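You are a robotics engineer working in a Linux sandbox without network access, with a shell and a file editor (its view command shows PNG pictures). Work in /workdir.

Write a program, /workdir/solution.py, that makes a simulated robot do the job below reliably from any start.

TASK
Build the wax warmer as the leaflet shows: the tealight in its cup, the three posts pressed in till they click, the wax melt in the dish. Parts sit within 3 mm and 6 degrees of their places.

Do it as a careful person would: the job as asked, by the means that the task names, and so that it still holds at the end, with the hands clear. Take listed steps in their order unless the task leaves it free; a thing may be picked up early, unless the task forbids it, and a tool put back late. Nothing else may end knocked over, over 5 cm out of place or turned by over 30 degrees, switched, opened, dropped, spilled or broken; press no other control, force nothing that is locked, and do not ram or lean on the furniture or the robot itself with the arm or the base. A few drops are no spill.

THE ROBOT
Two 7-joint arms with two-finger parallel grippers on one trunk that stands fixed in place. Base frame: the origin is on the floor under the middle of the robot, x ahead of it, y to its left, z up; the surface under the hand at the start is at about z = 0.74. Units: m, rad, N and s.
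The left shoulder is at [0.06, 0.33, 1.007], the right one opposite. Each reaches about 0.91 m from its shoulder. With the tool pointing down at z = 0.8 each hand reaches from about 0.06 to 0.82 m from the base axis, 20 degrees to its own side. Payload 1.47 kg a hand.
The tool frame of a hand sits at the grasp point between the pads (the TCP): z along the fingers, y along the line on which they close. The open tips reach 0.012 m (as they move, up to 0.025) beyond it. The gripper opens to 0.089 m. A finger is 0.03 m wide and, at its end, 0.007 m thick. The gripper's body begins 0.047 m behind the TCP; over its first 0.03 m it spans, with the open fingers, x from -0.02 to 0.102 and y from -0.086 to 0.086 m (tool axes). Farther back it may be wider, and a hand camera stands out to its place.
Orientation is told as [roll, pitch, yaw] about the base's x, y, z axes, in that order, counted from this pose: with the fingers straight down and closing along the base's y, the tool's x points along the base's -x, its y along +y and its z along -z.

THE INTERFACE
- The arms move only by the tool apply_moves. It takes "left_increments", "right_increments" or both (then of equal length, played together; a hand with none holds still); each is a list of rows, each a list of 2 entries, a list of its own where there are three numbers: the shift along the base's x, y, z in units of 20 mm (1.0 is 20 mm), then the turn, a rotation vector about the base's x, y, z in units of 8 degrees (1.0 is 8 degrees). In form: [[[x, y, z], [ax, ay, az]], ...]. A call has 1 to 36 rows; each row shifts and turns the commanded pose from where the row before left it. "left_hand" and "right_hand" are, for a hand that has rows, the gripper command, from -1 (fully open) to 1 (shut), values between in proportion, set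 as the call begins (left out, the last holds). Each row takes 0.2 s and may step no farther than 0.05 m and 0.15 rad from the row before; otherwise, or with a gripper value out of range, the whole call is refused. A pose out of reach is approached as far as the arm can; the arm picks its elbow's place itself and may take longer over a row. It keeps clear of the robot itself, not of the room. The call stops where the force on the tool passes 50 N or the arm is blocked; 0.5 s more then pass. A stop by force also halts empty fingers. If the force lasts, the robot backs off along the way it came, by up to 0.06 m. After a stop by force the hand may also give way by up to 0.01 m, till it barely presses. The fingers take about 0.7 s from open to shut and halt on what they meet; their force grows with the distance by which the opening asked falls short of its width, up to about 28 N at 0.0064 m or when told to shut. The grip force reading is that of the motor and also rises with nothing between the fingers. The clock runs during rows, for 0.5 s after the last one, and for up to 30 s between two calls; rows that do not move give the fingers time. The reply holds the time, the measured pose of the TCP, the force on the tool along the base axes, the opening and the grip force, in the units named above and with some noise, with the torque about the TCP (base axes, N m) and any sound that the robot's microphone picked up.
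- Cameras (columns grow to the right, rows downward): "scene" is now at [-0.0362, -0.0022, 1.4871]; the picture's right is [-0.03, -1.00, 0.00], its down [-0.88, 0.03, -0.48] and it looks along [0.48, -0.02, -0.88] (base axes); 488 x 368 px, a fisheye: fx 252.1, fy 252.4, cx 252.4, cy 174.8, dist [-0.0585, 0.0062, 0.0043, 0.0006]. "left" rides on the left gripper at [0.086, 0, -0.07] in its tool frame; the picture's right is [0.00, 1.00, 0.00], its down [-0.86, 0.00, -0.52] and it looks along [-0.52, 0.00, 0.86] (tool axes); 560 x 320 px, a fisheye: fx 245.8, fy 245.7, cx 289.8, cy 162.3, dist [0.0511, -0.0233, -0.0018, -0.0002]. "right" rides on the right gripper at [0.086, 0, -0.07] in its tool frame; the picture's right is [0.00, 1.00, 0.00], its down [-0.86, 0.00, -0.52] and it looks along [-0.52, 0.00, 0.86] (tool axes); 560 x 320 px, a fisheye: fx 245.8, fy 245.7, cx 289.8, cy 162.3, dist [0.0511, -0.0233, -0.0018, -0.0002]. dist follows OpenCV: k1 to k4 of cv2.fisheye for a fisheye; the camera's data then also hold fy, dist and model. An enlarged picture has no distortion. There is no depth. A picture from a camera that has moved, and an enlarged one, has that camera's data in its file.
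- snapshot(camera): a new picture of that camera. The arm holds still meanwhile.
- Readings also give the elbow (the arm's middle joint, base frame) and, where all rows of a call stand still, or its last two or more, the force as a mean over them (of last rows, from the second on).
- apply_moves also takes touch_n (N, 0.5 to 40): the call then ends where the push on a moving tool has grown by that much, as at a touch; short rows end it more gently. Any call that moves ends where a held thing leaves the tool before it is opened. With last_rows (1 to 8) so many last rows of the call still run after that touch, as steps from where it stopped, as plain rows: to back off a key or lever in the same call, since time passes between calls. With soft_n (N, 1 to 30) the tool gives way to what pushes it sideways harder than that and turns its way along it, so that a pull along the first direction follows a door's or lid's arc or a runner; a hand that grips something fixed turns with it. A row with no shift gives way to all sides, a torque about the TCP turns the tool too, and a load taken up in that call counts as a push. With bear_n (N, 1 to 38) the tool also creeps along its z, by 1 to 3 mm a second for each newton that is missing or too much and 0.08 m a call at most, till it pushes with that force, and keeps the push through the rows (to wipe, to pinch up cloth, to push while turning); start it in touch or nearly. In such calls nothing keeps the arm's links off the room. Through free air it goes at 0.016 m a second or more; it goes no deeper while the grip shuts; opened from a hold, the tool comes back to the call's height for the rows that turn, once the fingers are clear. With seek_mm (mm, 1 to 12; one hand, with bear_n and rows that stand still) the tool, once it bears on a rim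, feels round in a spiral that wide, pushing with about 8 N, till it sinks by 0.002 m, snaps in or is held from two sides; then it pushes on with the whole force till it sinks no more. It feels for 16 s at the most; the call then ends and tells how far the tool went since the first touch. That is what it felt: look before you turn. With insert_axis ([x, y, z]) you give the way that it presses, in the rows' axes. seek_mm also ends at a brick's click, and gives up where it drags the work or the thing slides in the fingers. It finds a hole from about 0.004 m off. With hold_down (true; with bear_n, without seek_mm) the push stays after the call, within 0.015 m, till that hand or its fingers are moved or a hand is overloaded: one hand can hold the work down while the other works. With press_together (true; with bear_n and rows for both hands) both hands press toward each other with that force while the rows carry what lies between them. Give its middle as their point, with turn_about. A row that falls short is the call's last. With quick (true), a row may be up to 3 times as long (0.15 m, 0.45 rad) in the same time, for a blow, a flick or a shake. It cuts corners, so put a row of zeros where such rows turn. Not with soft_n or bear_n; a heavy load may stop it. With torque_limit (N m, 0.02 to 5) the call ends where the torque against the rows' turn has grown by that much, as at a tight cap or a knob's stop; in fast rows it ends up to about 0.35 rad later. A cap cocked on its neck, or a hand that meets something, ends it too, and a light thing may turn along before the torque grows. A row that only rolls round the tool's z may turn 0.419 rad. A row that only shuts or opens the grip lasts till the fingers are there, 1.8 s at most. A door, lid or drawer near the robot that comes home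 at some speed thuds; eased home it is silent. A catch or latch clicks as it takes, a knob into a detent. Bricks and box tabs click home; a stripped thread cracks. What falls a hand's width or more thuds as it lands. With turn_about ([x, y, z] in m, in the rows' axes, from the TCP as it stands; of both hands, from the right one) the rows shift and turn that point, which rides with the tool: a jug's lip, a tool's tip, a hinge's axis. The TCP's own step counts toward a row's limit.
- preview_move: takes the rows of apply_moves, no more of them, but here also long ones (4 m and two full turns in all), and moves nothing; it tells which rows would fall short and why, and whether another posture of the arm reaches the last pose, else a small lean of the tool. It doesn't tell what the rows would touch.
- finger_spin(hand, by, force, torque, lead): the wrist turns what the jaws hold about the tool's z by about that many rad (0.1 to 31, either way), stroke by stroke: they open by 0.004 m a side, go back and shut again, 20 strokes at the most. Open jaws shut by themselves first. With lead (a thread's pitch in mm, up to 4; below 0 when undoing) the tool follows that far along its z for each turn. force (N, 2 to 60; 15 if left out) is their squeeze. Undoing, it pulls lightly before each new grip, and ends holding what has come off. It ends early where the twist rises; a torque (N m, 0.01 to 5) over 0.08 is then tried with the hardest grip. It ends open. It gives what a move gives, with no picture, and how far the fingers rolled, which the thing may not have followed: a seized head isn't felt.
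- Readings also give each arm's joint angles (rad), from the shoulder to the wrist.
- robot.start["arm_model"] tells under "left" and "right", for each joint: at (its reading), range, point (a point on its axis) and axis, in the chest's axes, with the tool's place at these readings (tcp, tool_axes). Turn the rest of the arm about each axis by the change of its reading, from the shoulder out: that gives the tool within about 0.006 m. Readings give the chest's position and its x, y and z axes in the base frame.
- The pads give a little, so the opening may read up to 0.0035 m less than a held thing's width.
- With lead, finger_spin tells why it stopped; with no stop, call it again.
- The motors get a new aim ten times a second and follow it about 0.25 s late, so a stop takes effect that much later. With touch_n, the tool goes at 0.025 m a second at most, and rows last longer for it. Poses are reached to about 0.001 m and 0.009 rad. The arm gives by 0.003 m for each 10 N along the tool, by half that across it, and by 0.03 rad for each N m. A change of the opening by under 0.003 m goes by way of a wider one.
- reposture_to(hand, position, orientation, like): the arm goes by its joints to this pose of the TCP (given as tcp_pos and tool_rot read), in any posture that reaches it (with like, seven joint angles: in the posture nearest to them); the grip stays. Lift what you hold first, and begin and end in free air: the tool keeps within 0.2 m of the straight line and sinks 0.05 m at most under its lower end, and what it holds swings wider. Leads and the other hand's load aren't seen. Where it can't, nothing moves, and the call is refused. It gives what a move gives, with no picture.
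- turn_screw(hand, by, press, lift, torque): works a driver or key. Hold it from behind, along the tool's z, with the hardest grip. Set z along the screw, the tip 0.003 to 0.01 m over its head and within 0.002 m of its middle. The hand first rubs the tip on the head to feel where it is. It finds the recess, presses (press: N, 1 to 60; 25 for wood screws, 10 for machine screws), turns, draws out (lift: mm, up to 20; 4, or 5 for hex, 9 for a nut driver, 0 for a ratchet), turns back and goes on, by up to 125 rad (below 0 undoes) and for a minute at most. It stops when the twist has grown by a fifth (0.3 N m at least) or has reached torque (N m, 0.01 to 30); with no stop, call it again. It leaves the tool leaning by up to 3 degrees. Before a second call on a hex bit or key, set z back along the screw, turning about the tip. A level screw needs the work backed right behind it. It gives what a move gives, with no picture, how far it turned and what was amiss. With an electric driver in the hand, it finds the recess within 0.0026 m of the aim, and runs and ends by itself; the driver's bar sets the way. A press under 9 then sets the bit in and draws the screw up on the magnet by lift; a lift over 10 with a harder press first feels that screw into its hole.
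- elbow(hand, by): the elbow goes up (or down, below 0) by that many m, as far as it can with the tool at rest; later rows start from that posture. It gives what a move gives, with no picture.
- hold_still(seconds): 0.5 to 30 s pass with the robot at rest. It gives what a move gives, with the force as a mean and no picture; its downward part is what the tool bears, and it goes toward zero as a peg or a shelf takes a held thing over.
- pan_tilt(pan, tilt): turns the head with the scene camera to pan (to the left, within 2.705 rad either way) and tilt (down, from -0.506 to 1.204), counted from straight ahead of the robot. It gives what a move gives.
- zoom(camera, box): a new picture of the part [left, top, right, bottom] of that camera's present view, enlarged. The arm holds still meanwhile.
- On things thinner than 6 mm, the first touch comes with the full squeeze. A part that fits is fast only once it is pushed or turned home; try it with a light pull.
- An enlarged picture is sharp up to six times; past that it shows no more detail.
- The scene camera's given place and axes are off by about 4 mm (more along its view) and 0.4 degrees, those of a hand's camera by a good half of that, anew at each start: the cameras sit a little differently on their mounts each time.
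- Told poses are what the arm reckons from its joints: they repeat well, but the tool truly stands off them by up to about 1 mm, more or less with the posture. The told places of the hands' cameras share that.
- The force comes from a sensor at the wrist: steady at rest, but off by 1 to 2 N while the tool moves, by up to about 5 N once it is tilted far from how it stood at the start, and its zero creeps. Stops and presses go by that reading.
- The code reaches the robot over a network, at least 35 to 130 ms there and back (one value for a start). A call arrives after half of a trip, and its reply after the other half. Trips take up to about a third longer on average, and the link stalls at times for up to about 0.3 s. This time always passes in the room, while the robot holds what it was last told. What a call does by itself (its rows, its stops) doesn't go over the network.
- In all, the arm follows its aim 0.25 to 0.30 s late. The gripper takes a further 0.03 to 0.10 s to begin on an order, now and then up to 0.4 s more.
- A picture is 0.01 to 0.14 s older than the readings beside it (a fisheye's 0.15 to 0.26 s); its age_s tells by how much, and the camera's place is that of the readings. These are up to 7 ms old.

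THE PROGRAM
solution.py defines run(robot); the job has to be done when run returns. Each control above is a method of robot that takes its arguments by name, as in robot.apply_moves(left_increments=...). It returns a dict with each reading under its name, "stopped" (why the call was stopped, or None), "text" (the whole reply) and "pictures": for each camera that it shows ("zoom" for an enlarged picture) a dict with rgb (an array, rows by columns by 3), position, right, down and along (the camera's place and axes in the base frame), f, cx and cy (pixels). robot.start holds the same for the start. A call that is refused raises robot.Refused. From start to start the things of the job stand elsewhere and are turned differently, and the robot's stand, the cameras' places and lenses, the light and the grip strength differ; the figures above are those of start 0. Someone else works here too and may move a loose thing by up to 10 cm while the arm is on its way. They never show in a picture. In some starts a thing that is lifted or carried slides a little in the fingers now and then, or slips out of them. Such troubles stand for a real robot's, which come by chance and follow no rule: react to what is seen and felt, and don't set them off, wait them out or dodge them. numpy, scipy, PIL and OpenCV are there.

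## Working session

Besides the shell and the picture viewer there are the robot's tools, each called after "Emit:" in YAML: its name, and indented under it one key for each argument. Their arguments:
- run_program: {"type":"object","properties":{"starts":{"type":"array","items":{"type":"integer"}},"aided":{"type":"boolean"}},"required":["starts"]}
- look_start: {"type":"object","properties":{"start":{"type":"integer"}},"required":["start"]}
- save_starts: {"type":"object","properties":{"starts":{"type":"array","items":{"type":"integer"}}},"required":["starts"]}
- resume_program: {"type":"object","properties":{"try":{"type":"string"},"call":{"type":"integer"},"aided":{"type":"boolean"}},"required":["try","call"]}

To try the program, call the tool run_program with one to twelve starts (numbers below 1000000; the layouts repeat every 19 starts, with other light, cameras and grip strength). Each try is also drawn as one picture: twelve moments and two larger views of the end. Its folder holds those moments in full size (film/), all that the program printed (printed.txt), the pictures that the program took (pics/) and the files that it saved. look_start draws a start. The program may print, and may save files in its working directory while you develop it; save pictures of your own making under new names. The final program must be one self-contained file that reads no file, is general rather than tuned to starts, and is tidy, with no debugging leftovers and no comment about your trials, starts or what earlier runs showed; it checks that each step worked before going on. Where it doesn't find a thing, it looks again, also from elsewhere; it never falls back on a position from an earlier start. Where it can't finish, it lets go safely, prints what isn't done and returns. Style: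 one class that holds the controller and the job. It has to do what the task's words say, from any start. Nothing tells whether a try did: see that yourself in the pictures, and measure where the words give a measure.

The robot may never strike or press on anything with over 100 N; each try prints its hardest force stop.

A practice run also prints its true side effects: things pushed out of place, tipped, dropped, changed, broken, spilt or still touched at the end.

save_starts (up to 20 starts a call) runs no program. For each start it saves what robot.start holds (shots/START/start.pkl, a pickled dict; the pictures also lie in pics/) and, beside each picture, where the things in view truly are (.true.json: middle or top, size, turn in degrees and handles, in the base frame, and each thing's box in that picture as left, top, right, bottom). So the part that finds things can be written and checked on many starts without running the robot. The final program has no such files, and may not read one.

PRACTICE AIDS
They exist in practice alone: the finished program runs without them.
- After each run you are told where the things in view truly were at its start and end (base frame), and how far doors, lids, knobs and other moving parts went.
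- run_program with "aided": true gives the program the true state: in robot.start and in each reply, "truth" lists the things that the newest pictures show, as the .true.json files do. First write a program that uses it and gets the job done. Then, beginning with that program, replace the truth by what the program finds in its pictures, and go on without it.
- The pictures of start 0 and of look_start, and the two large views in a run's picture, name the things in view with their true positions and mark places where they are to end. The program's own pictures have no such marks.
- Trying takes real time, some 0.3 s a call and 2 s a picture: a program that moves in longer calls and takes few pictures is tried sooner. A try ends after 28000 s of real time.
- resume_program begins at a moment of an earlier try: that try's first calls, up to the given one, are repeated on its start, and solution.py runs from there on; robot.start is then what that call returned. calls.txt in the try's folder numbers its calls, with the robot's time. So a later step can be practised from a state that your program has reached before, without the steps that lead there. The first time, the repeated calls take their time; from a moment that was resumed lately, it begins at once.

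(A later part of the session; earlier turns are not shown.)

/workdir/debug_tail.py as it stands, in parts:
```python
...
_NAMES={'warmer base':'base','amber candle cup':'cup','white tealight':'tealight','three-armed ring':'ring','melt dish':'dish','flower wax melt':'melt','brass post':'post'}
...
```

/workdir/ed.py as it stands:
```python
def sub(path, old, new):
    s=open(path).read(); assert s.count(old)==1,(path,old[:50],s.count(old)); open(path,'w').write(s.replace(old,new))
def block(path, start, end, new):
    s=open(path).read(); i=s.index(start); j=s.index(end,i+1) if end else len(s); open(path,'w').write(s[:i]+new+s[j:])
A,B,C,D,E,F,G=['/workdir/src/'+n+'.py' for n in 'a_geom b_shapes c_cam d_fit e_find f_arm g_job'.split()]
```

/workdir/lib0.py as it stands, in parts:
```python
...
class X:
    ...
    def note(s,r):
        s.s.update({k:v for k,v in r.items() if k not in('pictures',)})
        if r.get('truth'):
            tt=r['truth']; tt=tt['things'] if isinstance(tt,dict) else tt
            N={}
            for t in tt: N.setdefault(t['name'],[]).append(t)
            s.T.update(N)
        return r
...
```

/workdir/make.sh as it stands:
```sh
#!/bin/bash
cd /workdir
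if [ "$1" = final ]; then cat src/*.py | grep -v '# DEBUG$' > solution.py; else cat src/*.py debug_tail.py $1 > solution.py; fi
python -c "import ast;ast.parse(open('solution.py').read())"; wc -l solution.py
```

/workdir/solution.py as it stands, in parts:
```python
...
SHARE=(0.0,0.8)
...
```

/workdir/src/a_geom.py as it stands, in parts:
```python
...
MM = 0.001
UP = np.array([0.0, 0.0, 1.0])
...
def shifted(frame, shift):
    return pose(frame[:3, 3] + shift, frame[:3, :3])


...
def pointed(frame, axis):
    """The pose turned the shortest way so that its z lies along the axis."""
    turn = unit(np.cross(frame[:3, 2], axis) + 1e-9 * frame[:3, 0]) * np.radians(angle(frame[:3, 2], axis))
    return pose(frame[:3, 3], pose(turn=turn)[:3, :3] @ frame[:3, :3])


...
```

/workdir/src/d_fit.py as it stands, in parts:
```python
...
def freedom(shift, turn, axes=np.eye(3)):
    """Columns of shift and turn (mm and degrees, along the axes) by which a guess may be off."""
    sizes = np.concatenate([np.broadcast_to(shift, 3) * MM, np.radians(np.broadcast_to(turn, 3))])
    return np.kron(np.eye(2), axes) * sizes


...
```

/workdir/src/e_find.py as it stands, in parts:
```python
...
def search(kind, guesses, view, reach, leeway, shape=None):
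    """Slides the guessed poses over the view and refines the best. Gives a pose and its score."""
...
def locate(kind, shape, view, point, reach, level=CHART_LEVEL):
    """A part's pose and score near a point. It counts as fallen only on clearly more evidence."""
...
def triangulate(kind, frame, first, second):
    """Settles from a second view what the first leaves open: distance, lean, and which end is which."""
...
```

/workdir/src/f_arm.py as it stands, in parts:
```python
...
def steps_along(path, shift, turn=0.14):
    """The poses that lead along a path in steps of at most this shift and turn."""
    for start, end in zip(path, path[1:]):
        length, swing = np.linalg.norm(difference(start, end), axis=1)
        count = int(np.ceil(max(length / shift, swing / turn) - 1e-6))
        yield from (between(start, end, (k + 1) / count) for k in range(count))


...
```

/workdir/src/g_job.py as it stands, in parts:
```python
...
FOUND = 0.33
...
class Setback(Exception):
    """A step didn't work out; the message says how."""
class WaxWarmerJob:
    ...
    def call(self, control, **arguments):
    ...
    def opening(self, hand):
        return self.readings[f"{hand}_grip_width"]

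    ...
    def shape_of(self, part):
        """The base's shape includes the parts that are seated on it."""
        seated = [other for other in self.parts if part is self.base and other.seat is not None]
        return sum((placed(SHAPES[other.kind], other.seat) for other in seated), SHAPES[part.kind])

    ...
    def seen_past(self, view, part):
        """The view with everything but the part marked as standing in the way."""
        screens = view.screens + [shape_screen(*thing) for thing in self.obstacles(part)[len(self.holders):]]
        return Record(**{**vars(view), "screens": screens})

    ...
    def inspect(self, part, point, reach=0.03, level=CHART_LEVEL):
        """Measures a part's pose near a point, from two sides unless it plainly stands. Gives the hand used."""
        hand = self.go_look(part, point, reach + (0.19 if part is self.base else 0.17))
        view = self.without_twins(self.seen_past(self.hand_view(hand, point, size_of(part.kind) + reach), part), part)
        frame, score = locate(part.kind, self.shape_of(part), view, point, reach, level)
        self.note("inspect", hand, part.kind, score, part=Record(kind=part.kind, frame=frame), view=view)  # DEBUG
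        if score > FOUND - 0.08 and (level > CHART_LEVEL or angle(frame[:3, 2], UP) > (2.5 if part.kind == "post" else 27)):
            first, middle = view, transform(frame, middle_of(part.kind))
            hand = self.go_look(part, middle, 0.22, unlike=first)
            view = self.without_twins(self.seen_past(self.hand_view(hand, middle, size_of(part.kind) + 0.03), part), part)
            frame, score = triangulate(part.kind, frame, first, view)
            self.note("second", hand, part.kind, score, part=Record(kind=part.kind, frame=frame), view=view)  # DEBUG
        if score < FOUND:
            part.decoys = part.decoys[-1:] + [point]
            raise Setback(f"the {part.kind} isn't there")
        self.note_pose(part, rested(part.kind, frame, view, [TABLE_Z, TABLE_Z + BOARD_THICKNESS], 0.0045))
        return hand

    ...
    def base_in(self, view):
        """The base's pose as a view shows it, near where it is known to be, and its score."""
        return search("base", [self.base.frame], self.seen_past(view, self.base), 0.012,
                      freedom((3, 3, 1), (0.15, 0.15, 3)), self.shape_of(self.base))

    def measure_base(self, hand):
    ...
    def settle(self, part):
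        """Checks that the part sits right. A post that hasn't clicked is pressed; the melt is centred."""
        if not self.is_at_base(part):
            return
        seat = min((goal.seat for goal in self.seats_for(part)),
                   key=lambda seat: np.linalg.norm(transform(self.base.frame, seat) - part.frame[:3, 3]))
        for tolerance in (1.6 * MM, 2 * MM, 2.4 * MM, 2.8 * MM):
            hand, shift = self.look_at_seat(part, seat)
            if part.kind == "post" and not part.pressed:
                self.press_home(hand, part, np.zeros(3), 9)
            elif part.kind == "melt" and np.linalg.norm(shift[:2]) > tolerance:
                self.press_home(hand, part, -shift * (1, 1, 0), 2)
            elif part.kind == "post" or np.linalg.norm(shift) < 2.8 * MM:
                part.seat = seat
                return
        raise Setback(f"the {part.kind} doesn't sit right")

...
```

```bash
cd /workdir; ./brief.sh runs/024_*
```

```text
== runs/024_start37 1222s c416
51s c19 spot cup 0.33
52s c19 spot tealight 0.62 | err [-176. 138.6 9. ] tilt 40.3 0
109s c23 spot cup 0.33
157s c39 DROP cup 6 15 [ 0.64 -0.108 0.828] [([0.607, -0.143, 0.753], 16)]
160s c41 SETBACK the held thing left the tool
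296s c89 DROP tealight 10 17 [ 0.721 -0.098 0.839] [([0.719, -0.138, 0.753], 0)]
299s c91 SETBACK the held thing left the tool
304s c94 seated 0.18 [-0.8 -4.6 1. ] 2.7 | err [ -5. 105.3 29.6] tilt 3.0 0 v014
304s c94 SETBACK the tealight isn't in its seat
308s c96 inspect right tealight 0.23 | err [ 32.1 100.6 31.8] tilt 24.1 0 v015
643s c207 down post gap 0 short 10.1 [0.5, -0.2, -0.9]
691s c232 SETBACK stopped in row 6 (right hand): the held thing left the tool; the commanded pose is now the measured one
774s c249 heard thud
777s c252 DROP ring 7 10 [ 0.715 -0.024 0.907] [([0.637, 0.006, 0.757], 32)]
782s c254 SETBACK the held thing left the tool
788s c257 seated 0.05815426614912294 [-6.9 -2.8 -1. ] 2.8 | err [ 59. -37.2 91. ] tilt 2.7 32 yaw -18.5 v049
788s c257 SETBACK the ring isn't in its seat
818s c259 inspect right ring 0.15 | err [ 14.3 -33.4 96.2] tilt 24.1 32 yaw 6.7 v050
854s c261 inspect right ring 0.26 | err [19.6 -2.1 17.7] tilt 14.9 32 yaw 7.9 v051
878s c264 second right ring 0.24 | err [ 5.2 -0.9 0.2] tilt 16.3 32 yaw 7.9 v052
924s c272 inspect right ring 0.37 | err [-0.1 0.7 0.6] tilt 35.6 32 yaw 4.3 v053
943s c275 second right ring 0.7 | err [-0.1 0. -0.5] tilt 32.1 32 yaw 4.4 v054
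943s c275 plan right True 1 5.2 lean 28 15 cost 0.0
1049s c313 heard thud
1052s c316 DROP dish 15 21 [ 0.679 -0.088 0.92 ] [([0.658, -0.117, 0.752], 0)]
1054s c318 SETBACK the held thing left the tool
1059s c321 seated 0.13 [-1.1 2.3 0.4] 5.8 | err [ 53.5 92.6 107.3] tilt 5.9 0 v064
1059s c321 SETBACK the dish isn't in its seat
1062s c323 inspect right dish 0.14 | err [ 51.1 91.9 116.6] tilt 17.7 0 v065
1067s c325 inspect right dish 0.1 | err [45.7 94.3 38.8] tilt 20.8 0 v066
1153s c373 DROP melt 5 14 [ 0.695 -0.127 0.89 ] [([0.686, -0.151, 0.754], 21)]
1156s c375 SETBACK the held thing left the tool
1208s c408 press snapthudthud [-1.0, 0.9, -0.2]
1222s c416 VERDICT OK cu 0.0,-0,0 te 1.0,0,0 ri 0.0,0,0 di 2.0,0,0 me 3.0,0,0 po 0.6,0,0 po 0.6,0,0 po -0.7,0,0 t 841.1
== runs/024_start41 1105s c390
103s c29 check 0.013364156024690887 | err [-22.3 -97. 0.6] tilt 0.2 0 v003
107s c31 SETBACK the cup has moved
160s c51 DROP cup 1 9 [0.526 0.023 0.818] [([0.48, 0.031, 0.747], 0)]
164s c53 SETBACK the held thing left the tool
287s c102 DROP tealight 1 9 [ 0.606 -0.092 0.836] [([0.602, -0.114, 0.752], 0)]
291s c104 SETBACK the held thing left the tool
537s c186 down post gap 0 short 9.3 [-0.2, 0.3, -0.3]
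614s c216 down post gap 0 short 10.6 [0.0, 0.4, -0.1]
663s c241 heard thud
667s c244 DROP ring 12 19 [0.59 0.052 0.911] [([0.559, 0.095, 0.759], 14)]
669s c246 SETBACK the held thing left the tool
673s c249 seated 0.08755321264892639 [ 1.7 -4.5 -0.3] 5.1 | err [ 61. -86. 90.] tilt 5.2 14 yaw 59.9 v046
673s c249 SETBACK the ring isn't in its seat
724s c251 inspect left ring 0.09733928481467706 | err [ 35. -53.1 92.4] tilt 22.3 14 yaw -57.4 v047
763s c253 inspect left ring 0.16 | err [ 30.7 -23. 34.3] tilt 36.6 14 yaw -10.3 v048
803s c261 plan left True 7 6.5 lean 38 30 cost 0.0
927s c301 DROP dish 5 20 [ 0.668 -0.181 0.827] [([0.688, -0.259, 0.77], 39)]
932s c303 SETBACK the held thing left the tool
956s c313 second right dish 0.74 | err [-0.2 0.3 0.5] tilt 39.4 39 v059
1050s c354 DROP melt 9 16 [ 0.643 -0.079 0.917] [([0.651, -0.113, 0.749], 0)]
1052s c356 SETBACK the held thing left the tool
1105s c390 VERDICT OK cu 1.0,-0,0 te 0.0,0,0 ri -0.2,0,0 di 0.0,0,0 me 0.0,0,0 po 0.2,0,0 po 0.6,0,0 po 0.0,0,0 t 739.1
== runs/024_start44 1121s c392
119s c37 DROP cup 2 13 [ 0.672 -0.177 0.818] [([0.711, -0.234, 0.756], 0)]
123s c39 SETBACK the held thing left the tool
236s c78 check 0.019606230557188922 | err [33.3 47.5 3.3] tilt 16.3 0 v012
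238s c80 SETBACK the tealight has moved
284s c100 DROP tealight 7 21 [ 0.596 -0.252 0.826] [([0.601, -0.32, 0.761], 0)]
287s c102 SETBACK the held thing left the tool
415s c151 held 0.74 1.30 -4,0,0 [ 1.9 -1.7 2.9] | err [-0.9 1.1 1.6] tilt 0.4 1 v025
512s c180 held 0.71 1.02 -4,-3,0 [ 2.1 -1.1 3.1] | err [0.6 0.2 2.6] tilt 0.9 0 v032
618s c211 down post gap 0 short 9.8 [-0.1, 0.7, -0.1]
664s c239 DROP ring 12 16 [ 0.59 -0.021 0.903] [([0.588, 0.047, 0.763], 14)]
666s c241 SETBACK the held thing left the tool
675s c246 seated 0.057410711867689694 [ 6.7 4.4 -0.1] 2.4 | err [ 3.9 -69.5 85.5] tilt 2.5 14 yaw -24.7 v046
675s c246 SETBACK the ring isn't in its seat
708s c248 inspect right ring 0.11 | err [ 17.5 -51.1 89.1] tilt 15.2 14 yaw -7.2 v047
755s c250 inspect right ring 0.21 | err [ -2. -73.8 13.5] tilt 5.3 14 yaw -22.0 v048
792s c258 plan left True 1 5.8 lean 39 30 cost 0.0
921s c297 heard thud
926s c300 DROP dish 3 9 [ 0.57 -0.102 0.918] [([0.551, -0.143, 0.752], 0)]
931s c302 SETBACK the held thing left the tool
937s c305 seated 0.11 [ 4.6 2.4 -1.7] 7.6 | err [ 34.3 107.1 104.9] tilt 7.5 0 v059
937s c305 SETBACK the dish isn't in its seat
943s c307 inspect right dish 0.15 | err [ 50.6 63. 113.6] tilt 32.8 0 v060
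951s c309 inspect right dish 0.13 | err [24.5 97.1 38.7] tilt 17.7 0 v061
1067s c358 DROP melt 4 16 [ 0.484 -0.13 0.843] [([0.453, -0.157, 0.749], 0)]
1070s c360 SETBACK the held thing left the tool
1121s c392 VERDICT OK cu 0.0,-0,0 te 0.0,0,0 ri 0.4,0,0 di 1.0,0,0 me 0.0,0,0 po 0.1,0,0 po 0.6,0,0 po -0.0,0,0 t 746.2
== runs/024_start49 1196s c392
116s c38 DROP cup 2 10 [ 0.695 -0.084 0.831] [([0.728, -0.114, 0.747], 0)]
121s c40 SETBACK the held thing left the tool
260s c88 DROP tealight 3 10 [ 0.63 -0.111 0.841] [([0.636, -0.145, 0.761], 0)]
263s c90 SETBACK the held thing left the tool
268s c93 seated 0.2 [ 3.2 1.7 -1.2] 0.1 | err [-18.2 116. 19.6] tilt 0.3 0 v014
268s c93 SETBACK the tealight isn't in its seat
271s c95 inspect right tealight 0.2 | err [ 16.3 147.9 27.2] tilt 19.2 0 v015
415s c146 down post gap 0 short 9.3 [0.0, 0.3, -0.1]
611s c205 down post gap 0 short 10.4 [-0.4, 0.3, -0.1]
613s c206 down post gap 0 short 9.7 [-0.4, 0.2, -0.5]
659s c234 DROP ring 5 12 [ 0.529 -0.051 0.898] [([0.536, -0.046, 0.761], 23)]
662s c236 SETBACK the held thing left the tool
667s c239 seated 0.08330063316408212 [ 1.2 -3.3 -2.7] 5.2 | err [73. 21.4 84.6] tilt 5.2 23 yaw 8.7 v047
667s c239 SETBACK the ring isn't in its seat
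697s c241 inspect right ring 0.17 | err [ 55.8 8.8 103.5] tilt 41.7 23 yaw -15.4 v048
752s c243 inspect right ring 0.26 | err [ 9.9 4.7 29.3] tilt 35.1 23 yaw -3.3 v049
774s c245 second right ring 0.37 | err [1. 2.4 9.4] tilt 25.7 23 yaw -2.1 v050
784s c248 check 0.29 | err [0.7 3.6 9.1] tilt 26.3 23 yaw -2.6 v051
787s c250 SETBACK the ring has moved
839s c256 spot ring 0.33 | err [1. 2.4 9.4] tilt 25.7 23 yaw -2.1
1037s c297 heard thud
1039s c300 DROP dish 11 15 [ 0.621 -0.053 0.917] [([0.637, -0.114, 0.759], 25)]
1042s c302 SETBACK the held thing left the tool
1046s c305 seated 0.0933779671131509 [4.7 6.3 0.5] 3.9 | err [-17.8 90.9 101.2] tilt 3.8 25 v062
1046s c305 SETBACK the dish isn't in its seat
1050s c307 inspect right dish 0.1 | err [ 28.6 27.9 103.9] tilt 23.2 25 v063
1055s c309 inspect right dish 0.14 | err [-1.1 83.8 41.8] tilt 8.3 25 v064
1143s c358 DROP melt 10 21 [ 0.607 -0.15 0.863] [([0.604, -0.186, 0.758], 0)]
1145s c360 SETBACK the held thing left the tool
1196s c392 VERDICT OK cu 1.0,-0,0 te 1.0,0,0 ri 1.2,0,0 di 1.4,0,0 me 2.2,0,0 po -0.6,0,0 po 0.1,0,0 po 0.1,0,0 t 794.6
== runs/024_start52 1140s c426
124s c36 DROP cup 9 15 [ 0.514 -0.134 0.838] [([0.535, -0.161, 0.747], 0)]
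128s c38 SETBACK the held thing left the tool
134s c41 seated 0.1 [4.9 1.3 1.3] 8.6 | err [-58.2 84.2 27.6] tilt 8.8 0 v005
134s c41 SETBACK the cup isn't in its seat
138s c43 inspect right cup 0.11 | err [-56.6 87.3 37.5] tilt 21.5 0 v006
198s c61 base 0.037180407764759546 | err [ 49.8 -20.9 -0.3] tilt 0.2 0 yaw -5.3 v009
217s c67 sidebase 0.006895622893772449 [ 1.5 2. -0. ]
236s c71 SETBACK the base isn't where it was
388s c128 DROP tealight 8 14 [ 0.441 -0.11 0.846] [([0.46, -0.143, 0.753], 0)]
391s c130 SETBACK the held thing left the tool
396s c133 seated 0.2 [ 3.4 2.5 -0.4] 0.7 | err [-51.9 100. 28.4] tilt 0.4 0 v023
396s c133 SETBACK the tealight isn't in its seat
400s c135 inspect right tealight 0.24 | err [ -8.5 101.8 27. ] tilt 3.0 0 v024
555s c187 down post gap 0 short 10.6 [0.0, 0.5, -0.9]
701s c244 held 0.62 1.06 24,0,0 [ 0.3 -0.3 -23.9] | err [-0.8 0. -0.5] tilt 0.3 0 v049
773s c273 DROP ring 7 15 [0.393 0.051 0.897] [([0.403, 0.083, 0.745], 0)]
776s c275 SETBACK the held thing left the tool
930s c325 DROP dish 12 19 [ 0.4 -0.143 0.917] [([0.401, -0.178, 0.752], 0)]
934s c327 SETBACK the held thing left the tool
1057s c376 DROP melt 1 15 [ 0.543 -0.122 0.823] [([0.583, -0.143, 0.749], 0)]
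1059s c378 SETBACK the held thing left the tool
1071s c386 inspect right melt 0.04868956668141505 | err [-78.3 -32.2 9.5] tilt 26.6 0 yaw -14.9 v073
1127s c418 press snap [-0.1, 0.0, 0.9]
1140s c426 VERDICT OK cu 0.0,-0,0 te 0.0,0,0 ri -0.2,0,0 di 0.0,0,0 me 1.0,0,0 po 0.2,0,0 po -0.2,0,0 po -0.1,0,0 t 761.8
== runs/024_start54 1028s c381
106s c27 check 0.0269352786765723 | err [43.5 41.6 0.5] tilt 0.3 0 v003
111s c29 SETBACK the cup has moved
164s c48 DROP cup 5 11 [ 0.709 -0.198 0.842] [([0.71, -0.26, 0.756], 24)]
168s c50 SETBACK the held thing left the tool
173s c53 seated 0.09856012301867557 [5.2 0.1 1.6] 8.1 | err [ -1. 128.5 18.2] tilt 8.0 24 v007
173s c53 SETBACK the cup isn't in its seat
178s c55 inspect right cup 0.14 | err [ -0.1 121.8 27.2] tilt 21.6 24 v008
305s c104 DROP tealight 4 11 [ 0.629 -0.099 0.844] [([0.596, -0.088, 0.753], 0)]
308s c106 SETBACK the held thing left the tool
312s c109 seated 0.2 [ 3.9 1.2 -0.7] 0.8 | err [110.5 -43.3 27.3] tilt 0.7 0 v019
312s c109 SETBACK the tealight isn't in its seat
316s c111 inspect right tealight 0.22 | err [155.1 -53.1 33. ] tilt 20.4 0 v020
411s c148 plan left True 2 5.5 lean 31 30 cost 0.0
464s c162 down post gap 0 short 9.5 [-0.5, -0.3, -0.4]
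668s c246 DROP ring 9 18 [ 0.643 -0.018 0.889] [([0.628, -0.01, 0.751], 9)]
670s c248 SETBACK the held thing left the tool
822s c296 DROP dish 9 17 [ 0.69 -0.242 0.905] [([0.682, -0.269, 0.761], 0)]
826s c298 SETBACK the held thing left the tool
961s c347 DROP melt 3 13 [ 0.609 -0.154 0.866] [([0.575, -0.163, 0.749], 0)]
965s c349 SETBACK the held thing left the tool
1028s c381 VERDICT OK cu 1.0,-0,0 te 1.0,0,0 ri 1.0,0,0 di 2.2,0,0 me 1.4,0,0 po -0.3,0,0 po 0.6,0,0 po -0.6,0,0 t 683.1
```

```bash
cd /workdir && grep -v " side \|sidebase" runs/024_start37/log.txt | tail -32 | cut -c1-150; echo; sed -n 14,32p runs/024_start52/log.txt | cut -c1-150
```

```text
1062s c323 inspect right dish 0.14 | err [ 51.1  91.9 116.6] tilt 17.7 0 v065
1067s c325 inspect right dish 0.1 | err [45.7 94.3 38.8] tilt 20.8 0 v066
1078s c331 spot dish 0.61 | err [-1.1  1.1  0.4] tilt 1.2 0
1082s c333 inspect right dish 0.74 | err [ 0.6  0.7 -0. ] tilt 0.5 0 v067
1084s c333 plan right True 13 3.6 lean 30 30 cost 0.0
1087s c336 check 0.77 | err [ 0.3  0.1 -0.3] tilt 0.5 0 v068
1090s c338 grip 0.0577 21.1 [-0.3 -0.7  0. ] [-0.7, 1.2, -1.2]
1099s c343 base 0.61 | err [-0.6  1.  -0. ] tilt 0.1 0 yaw 0.1 v069
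1108s c346 held 0.77 1.29 0,0,0 [ 0.6  0.4 -0.1] | err [-0.3  0.4  0.1] tilt 0.3 1 v070
1117s c348 down True gap 0.0 short -0.4 [-0.7, 1.4, 1.7]
1124s c353 base 0.55 | err [-0.4  0.8 -0.2] tilt 0.2 0 yaw -0.0 v072
1126s c354 seated 0.75 [ 0.1  1.6 -0.3] 0.2 | err [-0.   0.6 -0.3] tilt 0.3 0 v073
1137s c362 inspect right melt 0.79 | err [0.9 0.8 0.8] tilt 0.5 0 yaw -0.7 v074
1138s c362 plan right True 1 1.9 lean 15 15 cost 0.0
1141s c364 check 0.77 | err [0.6 0.4 0.3] tilt 0.4 0 yaw -0.6 v075
1145s c366 grip 0.0339 21.4 [ 0.8 -0.4 -0.3] [-0.8, 0.9, 0.1]
1153s c373 DROP melt 5 14 [ 0.695 -0.127  0.89 ] [([0.686, -0.151, 0.754], 21)]
1156s c375 SETBACK the held thing left the tool
1163s c381 spot melt 0.77 | err [-0.4  0.6 -0.7] tilt 20.0 21 yaw -11.5
1167s c383 inspect right melt 0.75 | err [0.  0.3 0.1] tilt 20.7 21 yaw -0.9 v076
1168s c383 plan right True 1 3.5 lean 30 30 cost 0.0
1172s c387 check 0.74 | err [-0.   0.4  0.1] tilt 20.9 21 yaw -0.8 v077
1176s c389 grip 0.0339 21.0 [ 0.5 -0.3  0.3] [-0.6, 0.9, -0.8]
1183s c394 base 0.49 | err [-0.2  1.4  0.2] tilt 0.5 0 yaw 0.3 v078
1189s c397 held 0.78 1.36 0,0,0 [-0.5 -0.6  0.3] | err [-0.2  0.2 -0.3] tilt 0.5 2 yaw 0.6 v079
1194s c399 down True gap 8.0 short -0.5 [-1.2, 1.2, -0.7]
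1201s c404 base 0.52 | err [-0.4  0.3 -0.4] tilt 0.9 0 yaw -0.2 v081
1202s c405 seated 0.79 [-1.   1.5  0.1] 1.6 | err [-0.2  0.1  0.2] tilt 0.8 0 yaw 0.3 v082
1208s c408 press snapthudthud [-1.0, 0.9, -0.2]
1216s c412 base 0.53 | err [-0.3  0.8 -0.6] tilt 0.9 0 yaw -0.2 v083
1217s c413 seated 0.79 [0.4 0.6 0.4] 1.7 | err [ 0.4 -0.2  0.3] tilt 0.8 0 yaw 0.3 v084
1222s c416 VERDICT OK cu 0.0,-0,0 te 1.0,0,0 ri 0.0,0,0 di 2.0,0,0 me 3.0,0,0 po 0.6,0,0 po 0.6,0,0 po -0.7,0,0 t 841.1

95s c25 plan right True 1 0.4 lean 0 0 cost 0.0
100s c27 check 0.75 | err [-0.2  0.1  0.8] tilt 0.3 0 v003
107s c29 grip 0.0456 27.9 [0.3 0.2 0. ] [-0.1, -0.2, 0.1]
124s c36 DROP cup 9 15 [ 0.514 -0.134  0.838] [([0.535, -0.161, 0.747], 0)]
128s c38 SETBACK the held thing left the tool
132s c40 base 0.75 | err [-0.   0.1 -0. ] tilt 0.2 0 yaw 0.4 v004
134s c41 seated 0.1 [4.9 1.3 1.3] 8.6 | err [-58.2  84.2  27.6] tilt 8.8 0 v005
134s c41 SETBACK the cup isn't in its seat
138s c43 inspect right cup 0.11 | err [-56.6  87.3  37.5] tilt 21.5 0 v006
155s c49 spot cup 0.48 | err [-2.7 -1.3  2.6] tilt 5.6 0
165s c51 inspect right cup 0.72 | err [-0.4 -0.3  1.2] tilt 0.2 0 v007
166s c51 plan right True 1 1.6 lean 0 0 cost 0.3
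174s c54 check 0.72 | err [-0.3  0.2  1. ] tilt 0.3 0 v008
181s c56 grip 0.0456 28.1 [-0.1 -0.4  0.3] [0.2, -0.5, 0.2]
198s c61 base 0.037180407764759546 | err [ 49.8 -20.9  -0.3] tilt 0.2 0 yaw -5.3 v009
217s c67 sidebase 0.006895622893772449 [ 1.5  2.  -0. ]
220s c67 held 0.72 1.35 0,0,0 [ 0.2  0.5 -0.5] | err [ 0.2 -0.3  0.6] tilt 0.3 0 v010
220s c67 side | err [ 0.2 -0.3  0.6] tilt 0.3 0 v011
232s c69 down True gap 0.0 short -0.2 [0.1, -0.2, -0.1]
```

```bash
cd /workdir && cat > stats.py <<'E'
import glob,re,sys,numpy as np,collections
S=collections.defaultdict(list)
for f in sorted(glob.glob('runs/0[2-9]*/log.txt')):
    kind=None
    for l in open(f):
        w=l.split(); m=re.search(r'err \[(.*?)\] tilt (\S+) (\S+)',l)
        if not m or len(w)<5: continue
        e=np.linalg.norm([float(x) for x in m[1].split()]); ok=e<3.5 and abs(float(m[2])-float(m[3]))<5
        if w[2] in('inspect','second'): kind=w[4]; S[w[2],kind,ok].append(float(w[5]))
        elif w[2] in('check','seated'): S[w[2],kind,ok].append(float(w[3]))
        elif w[2]=='base': S['base','',ok].append(float(w[3]))
for k in sorted({k[:2] for k in S}):
    g=np.sort(S[k+(True,)]); b=np.sort(S[k+(False,)])[::-1]
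    print(*k,len(g),'good low',np.round(g[:4],2),'bad high',np.round(b[:4],2))
E
python stats.py
```

```text
base  369 good low [0.44 0.45 0.46 0.46] bad high [0.04]
check cup 29 good low [0.66 0.71 0.71 0.71] bad high [0.03 0.01]
check dish 27 good low [0.68 0.69 0.7  0.71] bad high []
check melt 27 good low [0.62 0.63 0.64 0.64] bad high [0.01]
check post 74 good low [0.36 0.37 0.53 0.54] bad high [0.5  0.28]
check ring 28 good low [0.53 0.56 0.57 0.6 ] bad high [0.39 0.29]
check tealight 28 good low [0.44 0.45 0.49 0.5 ] bad high [0.02 0.02]
inspect base 23 good low [0.64 0.66 0.67 0.68] bad high []
inspect cup 31 good low [0.66 0.68 0.68 0.68] bad high [0.14 0.11]
inspect dish 27 good low [0.65 0.68 0.69 0.71] bad high [0.15 0.14 0.14 0.13]
inspect melt 28 good low [0.68 0.69 0.69 0.69] bad high [0.05]
inspect post 74 good low [0.36 0.46 0.47 0.5 ] bad high [0.65 0.6  0.51 0.51]
inspect ring 28 good low [0.37 0.53 0.56 0.6 ] bad high [0.35 0.26 0.26 0.21]
inspect tealight 30 good low [0.6  0.6  0.61 0.66] bad high [0.24 0.23 0.22 0.2 ]
seated cup 22 good low [0.67 0.68 0.68 0.69] bad high [0.1 0.1]
seated dish 21 good low [0.69 0.7  0.71 0.71] bad high [0.13 0.11 0.09]
seated melt 23 good low [0.71 0.72 0.72 0.72] bad high []
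seated post 63 good low [0.47 0.5  0.51 0.51] bad high [0.28 0.28 0.09]
seated ring 21 good low [0.58 0.58 0.58 0.6 ] bad high [0.09 0.08 0.08 0.06]
seated tealight 22 good low [0.76 0.77 0.77 0.78] bad high [0.2  0.2  0.2  0.18]
second dish 1 good low [0.74] bad high []
second post 12 good low [0.52 0.62 0.62 0.63] bad high [0.6  0.52 0.45]
second ring 1 good low [0.7] bad high [0.37 0.24]
```

```bash
cd /workdir && python - <<'E'
from ed import *
sub(G,'''        return search("base", [self.base.frame], self.seen_past(view, self.base), 0.012,
                      freedom((3, 3, 1), (0.15, 0.15, 3)), self.shape_of(self.base))
''','''        return search("base", [pointed(self.base.frame, UP)], self.seen_past(view, self.base), 0.012,
                      freedom((3, 3, 1), (0.05, 0.05, 3)), self.shape_of(self.base))
''')
sub(G,"(1.6 * MM, 2 * MM, 2.4 * MM, 2.8 * MM)","(1.3 * MM, 1.6 * MM, 2 * MM, 2.8 * MM)")
sub(G,'''            frame, score = triangulate(part.kind, frame, first, view)
''','''            frame, score = triangulate(part.kind, frame, first, view)
            needed = FOUND + 0.09
''')
sub(G,'''        frame, score = locate(part.kind, self.shape_of(part), view, point, reach, level)
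''','''        frame, score = locate(part.kind, self.shape_of(part), view, point, reach, level)
        needed = FOUND
''')
sub(G,'''        if score < FOUND:
            part.decoys = part.decoys[-1:] + [point]''','''        if score < needed:
            part.decoys = part.decoys[-1:] + [point]''')
E
cat > h_drop.py <<'E'
import os,re as _re
_rng=np.random.default_rng()
PLAN=dict(cup=None,tealight=None)
_DROPPED=set()
_carry=WaxWarmerJob.carry; _move=WaxWarmerJob.move
def _carry2(self,hand,part,grasp,place):
    self._drop=part if id(part) not in _DROPPED and part.kind in PLAN else None
    try: _carry(self,hand,part,grasp,place)
    finally: self._drop=None
def _move2(self,hand,path,step=0.04,opening=None,touch=None):
    part=getattr(self,'_drop',None)
    if part is None or len(path)<3: return _move(self,hand,path,step,opening,touch)
    _DROPPED.add(id(part)); self._drop=None; SHARE=PLAN[part.kind]
    P=[self.aim[hand],*steps_along([self.aim[hand]]+[shifted(g,-self.bias[hand]) for g in path],step)]
    n=int(np.clip(len(P)-_rng.integers(1,5) if SHARE is None else _rng.uniform(*SHARE)*len(P),1,len(P)-1))
    _move(self,hand,[shifted(g,self.bias[hand]) for g in P[:n]],step+0.001)
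    _move(self,hand,[shifted(g,self.bias[hand]) for g in P[n:n+3]],step+0.001,opening=self.opening(hand)+0.008)
    self.call('snapshot',camera='scene'); self.call('snapshot',camera=hand)
    b=self.base.frame[:3,3]
    self.note('DROP',part.kind,n,len(P),[(np.round((t['centre']-b)*1000),t['tilt']) for t in self.readings.get('truth',[]) if _NAMES.get(t['name'])==part.kind and (part.kind!='post' or t['tilt']>2)])
    raise Setback('drop')
WaxWarmerJob.carry=_carry2; WaxWarmerJob.move=_move2
E
cat >> debug_tail.py <<'E'
_print=print
def print(*a,**k):
    if k or not str(a[0]).startswith('Setback'): _print(*a,**k)
E
sed -i 's/^PLAN=.*/PLAN=dict(cup=None,tealight=None,ring=None,dish=None,melt=None)/' h_drop.py; ./make.sh h_drop.py
```

```text
1501 solution.py
```

Emit:
run_program:
  starts: [58,59,61,64,67,72]
  aided: true

```text
start 58: the program ran to its end; ended at 732 s after 399 calls; force stops 0; side effects: none; picture: runs/025_start58/film.png
truly, at the start (base frame, m): warmer base middle [0.563, -0.018, 0.76], turned 57.0 degrees; amber candle cup middle [0.597, -0.157, 0.756], turned -135.0 degrees; white tealight middle [0.72, -0.347, 0.757], turned 46.0 degrees; three-armed ring middle [0.574, 0.192, 0.754], turned -61.0 degrees; melt dish middle [0.422, -0.228, 0.752], turned -124.0 degrees; flower wax melt middle [0.577, -0.324, 0.758], turned -24.0 degrees; brass post middle [0.687, 0.265, 0.794], turned 90.0 degrees; brass post middle [0.687, 0.205, 0.794], turned 90.0 degrees; brass post middle [0.687, 0.145, 0.794], turned 90.0 degrees; teal t-shirt middle [0.623, 0.534, 0.79], its own corners (two of the hem, then the upper outer ends) [[0.722, 0.491, 0.746], [0.69, 0.51, 0.745], [0.72, 0.574, 0.775], [0.72, 0.559, 0.748]],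 the middle of its top edge [0.564, 0.556, 0.822], 12% lying open; washing basket middle [0.62, 0.54, 0.782], turned -90.0 degrees; dish board middle [0.625, -0.235, 0.744], turned -90.0 degrees
truly, at the end (base frame, m): warmer base middle [0.562, -0.019, 0.76], turned 58.0 degrees; amber candle cup middle [0.562, -0.019, 0.773], turned -170.0 degrees; white tealight middle [0.563, -0.019, 0.782], turned 107.0 degrees; three-armed ring middle [0.553, -0.013, 0.849], turned -122.0 degrees; melt dish middle [0.563, -0.019, 0.859], turned -131.0 degrees; flower wax melt middle [0.563, -0.019, 0.867], turned -32.0 degrees; brass post middle [0.601, 0.002, 0.812], turned 58.0 degrees; brass post middle [0.561, -0.063, 0.812], turned 73.0 degrees; brass post middle [0.525, 0.005, 0.812], turned 73.0 degrees; teal t-shirt middle [0.623, 0.534, 0.79], its own corners (two of the hem, then the upper outer ends) [[0.722, 0.491, 0.746], [0.69, 0.51, 0.745], [0.72, 0.574, 0.775], [0.72, 0.559, 0.748]], the middle of its top edge [0.564, 0.556, 0.822], 12% lying open; washing basket middle [0.62, 0.54, 0.782], turned -90.0 degrees; folded teal t-shirt middle [0.679, -0.579, 0.769], turned -89.0 degrees; dish board middle [0.625, -0.235, 0.744], turned -90.0 degrees; folded teal t-shirt middle [0.696, -0.574, 0.749], turned -91.0 degrees; post board middle [0.625, 0.205, 0.754], turned -90.0 degrees
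The wax warmer is built.

start 59: the program ran to its end; ended at 1077 s after 549 calls; force stops 0; side effects: none; picture: runs/025_start59/film.png
truly, at the start (base frame, m): warmer base middle [0.662, 0.005, 0.76], turned 89.0 degrees; amber candle cup middle [0.616, -0.121, 0.756], turned -177.0 degrees; white tealight middle [0.675, -0.265, 0.761], turned -147.0 degrees; three-armed ring middle [0.507, 0.049, 0.745], turned 94.0 degrees; melt dish middle [0.893, -0.201, 0.752], turned 34.0 degrees; flower wax melt middle [0.502, -0.273, 0.755], turned -65.0 degrees; brass post middle [0.687, 0.315, 0.794], turned 90.0 degrees; brass post middle [0.687, 0.255, 0.794], turned 90.0 degrees; brass post middle [0.687, 0.195, 0.794], turned 90.0 degrees; teal t-shirt middle [0.623, 0.584, 0.79], its own corners (two of the hem, then the upper outer ends) [[0.722, 0.541, 0.746], [0.69, 0.56, 0.745], [0.72, 0.624, 0.775], [0.72, 0.609, 0.748]], the middle of its top edge [0.564, 0.606, 0.822], 12% lying open; washing basket middle [0.62, 0.59, 0.782], turned -90.0 degrees
truly, at the end (base frame, m): warmer base middle [0.656, 0.005, 0.76], turned 84.0 degrees; amber candle cup middle [0.657, 0.005, 0.773], turned -25.0 degrees; white tealight middle [0.657, 0.006, 0.782], turned -174.0 degrees; three-armed ring middle [0.646, 0.006, 0.849], turned 84.0 degrees; melt dish middle [0.658, 0.005, 0.859], turned 71.0 degrees; flower wax melt middle [0.661, 0.001, 0.867], turned 80.0 degrees; brass post middle [0.682, 0.04, 0.812], turned 54.0 degrees; brass post middle [0.674, -0.035, 0.812], turned 69.0 degrees; brass post middle [0.612, 0.009, 0.812], turned 69.0 degrees; teal t-shirt middle [0.623, 0.584, 0.79], its own corners (two of the hem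, then the upper outer ends) [[0.722, 0.541, 0.746], [0.69, 0.56, 0.745], [0.72, 0.624, 0.775], [0.72, 0.609, 0.748]], the middle of its top edge [0.564, 0.606, 0.822], 12% lying open; folded teal t-shirt middle [0.679, -0.529, 0.769], turned -89.0 degrees; washing basket middle [0.62, 0.59, 0.782], turned -90.0 degrees; folded teal t-shirt middle [0.696, -0.524, 0.749], turned -91.0 degrees; post board middle [0.625, 0.255, 0.754], turned -90.0 degrees; dish board middle [0.599, -0.207, 0.744], turned -75.0 degrees
Not done: not in place are melt

start 61: the program ran to its end; ended at 143 s after 86 calls; force stops 0; side effects: none; picture: runs/025_start61/film.png
truly, at the start (base frame, m): warmer base middle [0.742, -0.137, 0.76], turned 1.0 degrees; amber candle cup middle [0.559, -0.314, 0.753], turned -81.0 degrees; white tealight middle [0.527, -0.15, 0.752], turned 159.0 degrees; three-armed ring middle [0.591, 0.017, 0.754], turned -17.0 degrees; melt dish middle [0.568, -0.45, 0.753], turned -105.0 degrees; flower wax melt middle [0.683, -0.457, 0.749], turned 67.0 degrees; brass post middle [0.737, 0.165, 0.794], turned 90.0 degrees; brass post middle [0.737, 0.105, 0.794], turned 90.0 degrees; brass post middle [0.737, 0.045, 0.794], turned 90.0 degrees
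truly, at the end (base frame, m): warmer base middle [0.742, -0.137, 0.76], turned 1.0 degrees; amber candle cup middle [0.715, -0.176, 0.782], turned -16.0 degrees; white tealight middle [0.527, -0.15, 0.752], turned 159.0 degrees; three-armed ring middle [0.591, 0.017, 0.754], turned -17.0 degrees; melt dish middle [0.568, -0.45, 0.753], turned -105.0 degrees; flower wax melt middle [0.683, -0.457, 0.749], turned 67.0 degrees; brass post middle [0.737, 0.165, 0.794], turned 90.0 degrees; brass post middle [0.737, 0.105, 0.794], turned 90.0 degrees; brass post middle [0.737, 0.045, 0.794], turned 90.0 degrees; teal t-shirt middle [0.673, 0.434, 0.79], its own corners (two of the hem, then the upper outer ends) [[0.772, 0.391, 0.746], [0.74, 0.41, 0.745], [0.77, 0.474, 0.775], [0.77, 0.459, 0.748]], the middle of its top edge [0.615, 0.456, 0.822], 12% lying open; washing basket middle [0.67, 0.44, 0.782], turned -90.0 degrees; dish board middle [0.675, -0.335, 0.744], turned -90.0 degrees
Not done: not in place are cup, tealight, post, post, post, ring, dish, melt

start 64: the program ran to its end; ended at 145 s after 87 calls; force stops 0; side effects: none; picture: runs/025_start64/film.png
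truly, at the start (base frame, m): warmer base middle [0.572, 0.077, 0.76], turned -97.0 degrees; amber candle cup middle [0.557, -0.094, 0.756], turned -76.0 degrees; white tealight middle [0.528, -0.224, 0.761], turned 46.0 degrees; three-armed ring middle [0.385, 0.19, 0.745], turned 77.0 degrees; melt dish middle [0.396, -0.051, 0.752], turned 149.0 degrees; flower wax melt middle [0.439, -0.132, 0.749], turned 44.0 degrees; brass post middle [0.637, 0.365, 0.794], turned 90.0 degrees; brass post middle [0.637, 0.305, 0.794], turned 90.0 degrees; brass post middle [0.637, 0.245, 0.794], turned 90.0 degrees; dish board middle [0.575, -0.135, 0.744], turned -90.0 degrees; post board middle [0.575, 0.305, 0.754], turned -90.0 degrees
truly, at the end (base frame, m): warmer base middle [0.572, 0.077, 0.76], turned -97.0 degrees; amber candle cup middle [0.57, 0.059, 0.782], turned -57.0 degrees; white tealight middle [0.528, -0.224, 0.761], turned 46.0 degrees; three-armed ring middle [0.385, 0.19, 0.745], turned 77.0 degrees; melt dish middle [0.396, -0.051, 0.752], turned 149.0 degrees; flower wax melt middle [0.439, -0.132, 0.749], turned 44.0 degrees; brass post middle [0.637, 0.365, 0.794], turned 90.0 degrees; brass post middle [0.637, 0.305, 0.794], turned 90.0 degrees; brass post middle [0.637, 0.245, 0.794], turned 90.0 degrees; folded teal t-shirt middle [0.629, -0.479, 0.769], turned -89.0 degrees; folded teal t-shirt middle [0.646, -0.474, 0.749], turned -91.0 degrees; post board middle [0.575, 0.305, 0.754], turned -90.0 degrees; teal t-shirt middle [0.573, 0.634, 0.79], its own corners (two of the hem, then the upper outer ends) [[0.673, 0.591, 0.746], [0.64, 0.609, 0.745], [0.67, 0.674, 0.775], [0.67, 0.659, 0.748]], the middle of its top edge [0.515,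 0.656, 0.822], 12% lying open; washing basket middle [0.57, 0.64, 0.782], turned -90.0 degrees; dish board middle [0.575, -0.135, 0.744], turned -90.0 degrees
Not done: not in place are cup, tealight, post, post, post, ring, dish, melt

start 67: the program ran to its end; ended at 730 s after 365 calls; force stops 0; side effects: none; picture: runs/025_start67/film.png
truly, at the start (base frame, m): warmer base middle [0.702, -0.071, 0.76], turned -17.0 degrees; amber candle cup middle [0.523, -0.046, 0.747], turned -129.0 degrees; white tealight middle [0.629, -0.302, 0.761], turned 71.0 degrees; three-armed ring middle [0.593, 0.167, 0.754], turned 178.0 degrees; melt dish middle [0.761, -0.362, 0.761], turned -80.0 degrees; flower wax melt middle [0.673, -0.417, 0.749], turned -88.0 degrees; brass post middle [0.737, 0.215, 0.794], turned 90.0 degrees; brass post middle [0.737, 0.155, 0.794], turned 90.0 degrees; brass post middle [0.737, 0.095, 0.794], turned 90.0 degrees; dish board middle [0.675, -0.285, 0.744], turned -90.0 degrees; teal t-shirt middle [0.673, 0.484, 0.79], its own corners (two of the hem, then the upper outer ends) [[0.773, 0.441, 0.746], [0.74, 0.459, 0.745], [0.77, 0.524, 0.775], [0.77, 0.509, 0.748]], the middle of its top edge [0.615, 0.506, 0.822], 12% lying open; washing basket middle [0.67, 0.49, 0.782], turned -90.0 degrees; folded teal t-shirt middle [0.729, -0.629, 0.769], turned -89.0 degrees; folded teal t-shirt middle [0.746, -0.624, 0.749], turned -91.0 degrees
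truly, at the end (base frame, m): warmer base middle [0.702, -0.071, 0.76], turned -17.0 degrees; amber candle cup middle [0.702, -0.071, 0.773], turned -65.0 degrees; white tealight middle [0.701, -0.07, 0.782], turned 62.0 degrees; three-armed ring middle [0.705, -0.06, 0.849], turned -17.0 degrees; melt dish middle [0.698, -0.162, 0.757], turned 7.0 degrees; flower wax melt middle [0.673, -0.417, 0.749], turned -88.0 degrees; brass post middle [0.715, -0.029, 0.812], turned 73.0 degrees; brass post middle [0.732, -0.103, 0.812], turned 72.0 degrees; brass post middle [0.659, -0.081, 0.812], turned 73.0 degrees; teal t-shirt middle [0.673, 0.484, 0.79], its own corners (two of the hem, then the upper outer ends) [[0.773, 0.441, 0.746], [0.74, 0.459, 0.745], [0.77, 0.524, 0.775], [0.77, 0.509, 0.748]], the middle of its top edge [0.615, 0.506, 0.822], 12% lying open; washing basket middle [0.67, 0.49, 0.782], turned -90.0 degrees; dish board middle [0.675, -0.286, 0.744], turned -90.0 degrees; folded teal t-shirt middle [0.729, -0.629, 0.769], turned -89.0 degrees
Not done: not in place are dish, melt

start 72: the program ran to its end; ended at 794 s after 403 calls; force stops 0; side effects: none; picture: runs/025_start72/film.png
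truly, at the start (base frame, m): warmer base middle [0.598, 0.042, 0.76], turned -103.0 degrees; amber candle cup middle [0.478, -0.204, 0.756], turned -9.0 degrees; white tealight middle [0.474, 0.005, 0.752], turned 172.0 degrees; three-armed ring middle [0.513, 0.339, 0.754], turned -89.0 degrees; melt dish middle [0.666, -0.237, 0.761], turned -103.0 degrees; flower wax melt middle [0.559, -0.185, 0.758], turned -122.0 degrees; brass post middle [0.637, 0.315, 0.794], turned 90.0 degrees; brass post middle [0.637, 0.255, 0.794], turned 90.0 degrees; brass post middle [0.637, 0.195, 0.794], turned 90.0 degrees; dish board middle [0.575, -0.185, 0.744], turned -90.0 degrees; teal t-shirt middle [0.573, 0.584, 0.79], its own corners (two of the hem, then the upper outer ends) [[0.672, 0.541, 0.746], [0.64, 0.56, 0.745], [0.67, 0.624, 0.775], [0.67, 0.609, 0.748]], the middle of its top edge [0.514, 0.606, 0.822], 12% lying open; washing basket middle [0.57, 0.59, 0.782], turned -90.0 degrees
truly, at the end (base frame, m): warmer base middle [0.598, 0.041, 0.76], turned -103.0 degrees; amber candle cup middle [0.598, 0.041, 0.773], turned 65.0 degrees; white tealight middle [0.598, 0.04, 0.782], turned -174.0 degrees; three-armed ring middle [0.61, 0.039, 0.849], turned -103.0 degrees; melt dish middle [0.6, 0.041, 0.859], turned -126.0 degrees; flower wax melt middle [0.599, 0.047, 0.867], turned 102.0 degrees; brass post middle [0.641, 0.032, 0.812], turned 63.0 degrees; brass post middle [0.568, 0.009, 0.812], turned 62.0 degrees; brass post middle [0.585, 0.083, 0.812], turned 78.0 degrees; teal t-shirt middle [0.573, 0.584, 0.79], its own corners (two of the hem, then the upper outer ends) [[0.672, 0.541, 0.746], [0.64, 0.56, 0.745], [0.67, 0.624, 0.775], [0.67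, 0.609, 0.748]], the middle of its top edge [0.514, 0.606, 0.822], 12% lying open; folded teal t-shirt middle [0.629, -0.529, 0.769], turned -89.0 degrees; washing basket middle [0.57, 0.59, 0.782], turned -90.0 degrees; folded teal t-shirt middle [0.646, -0.524, 0.749], turned -91.0 degrees; post board middle [0.575, 0.255, 0.754], turned -90.0 degrees; dish board middle [0.575, -0.185, 0.744], turned -90.0 degrees
Not done: not in place are melt
```

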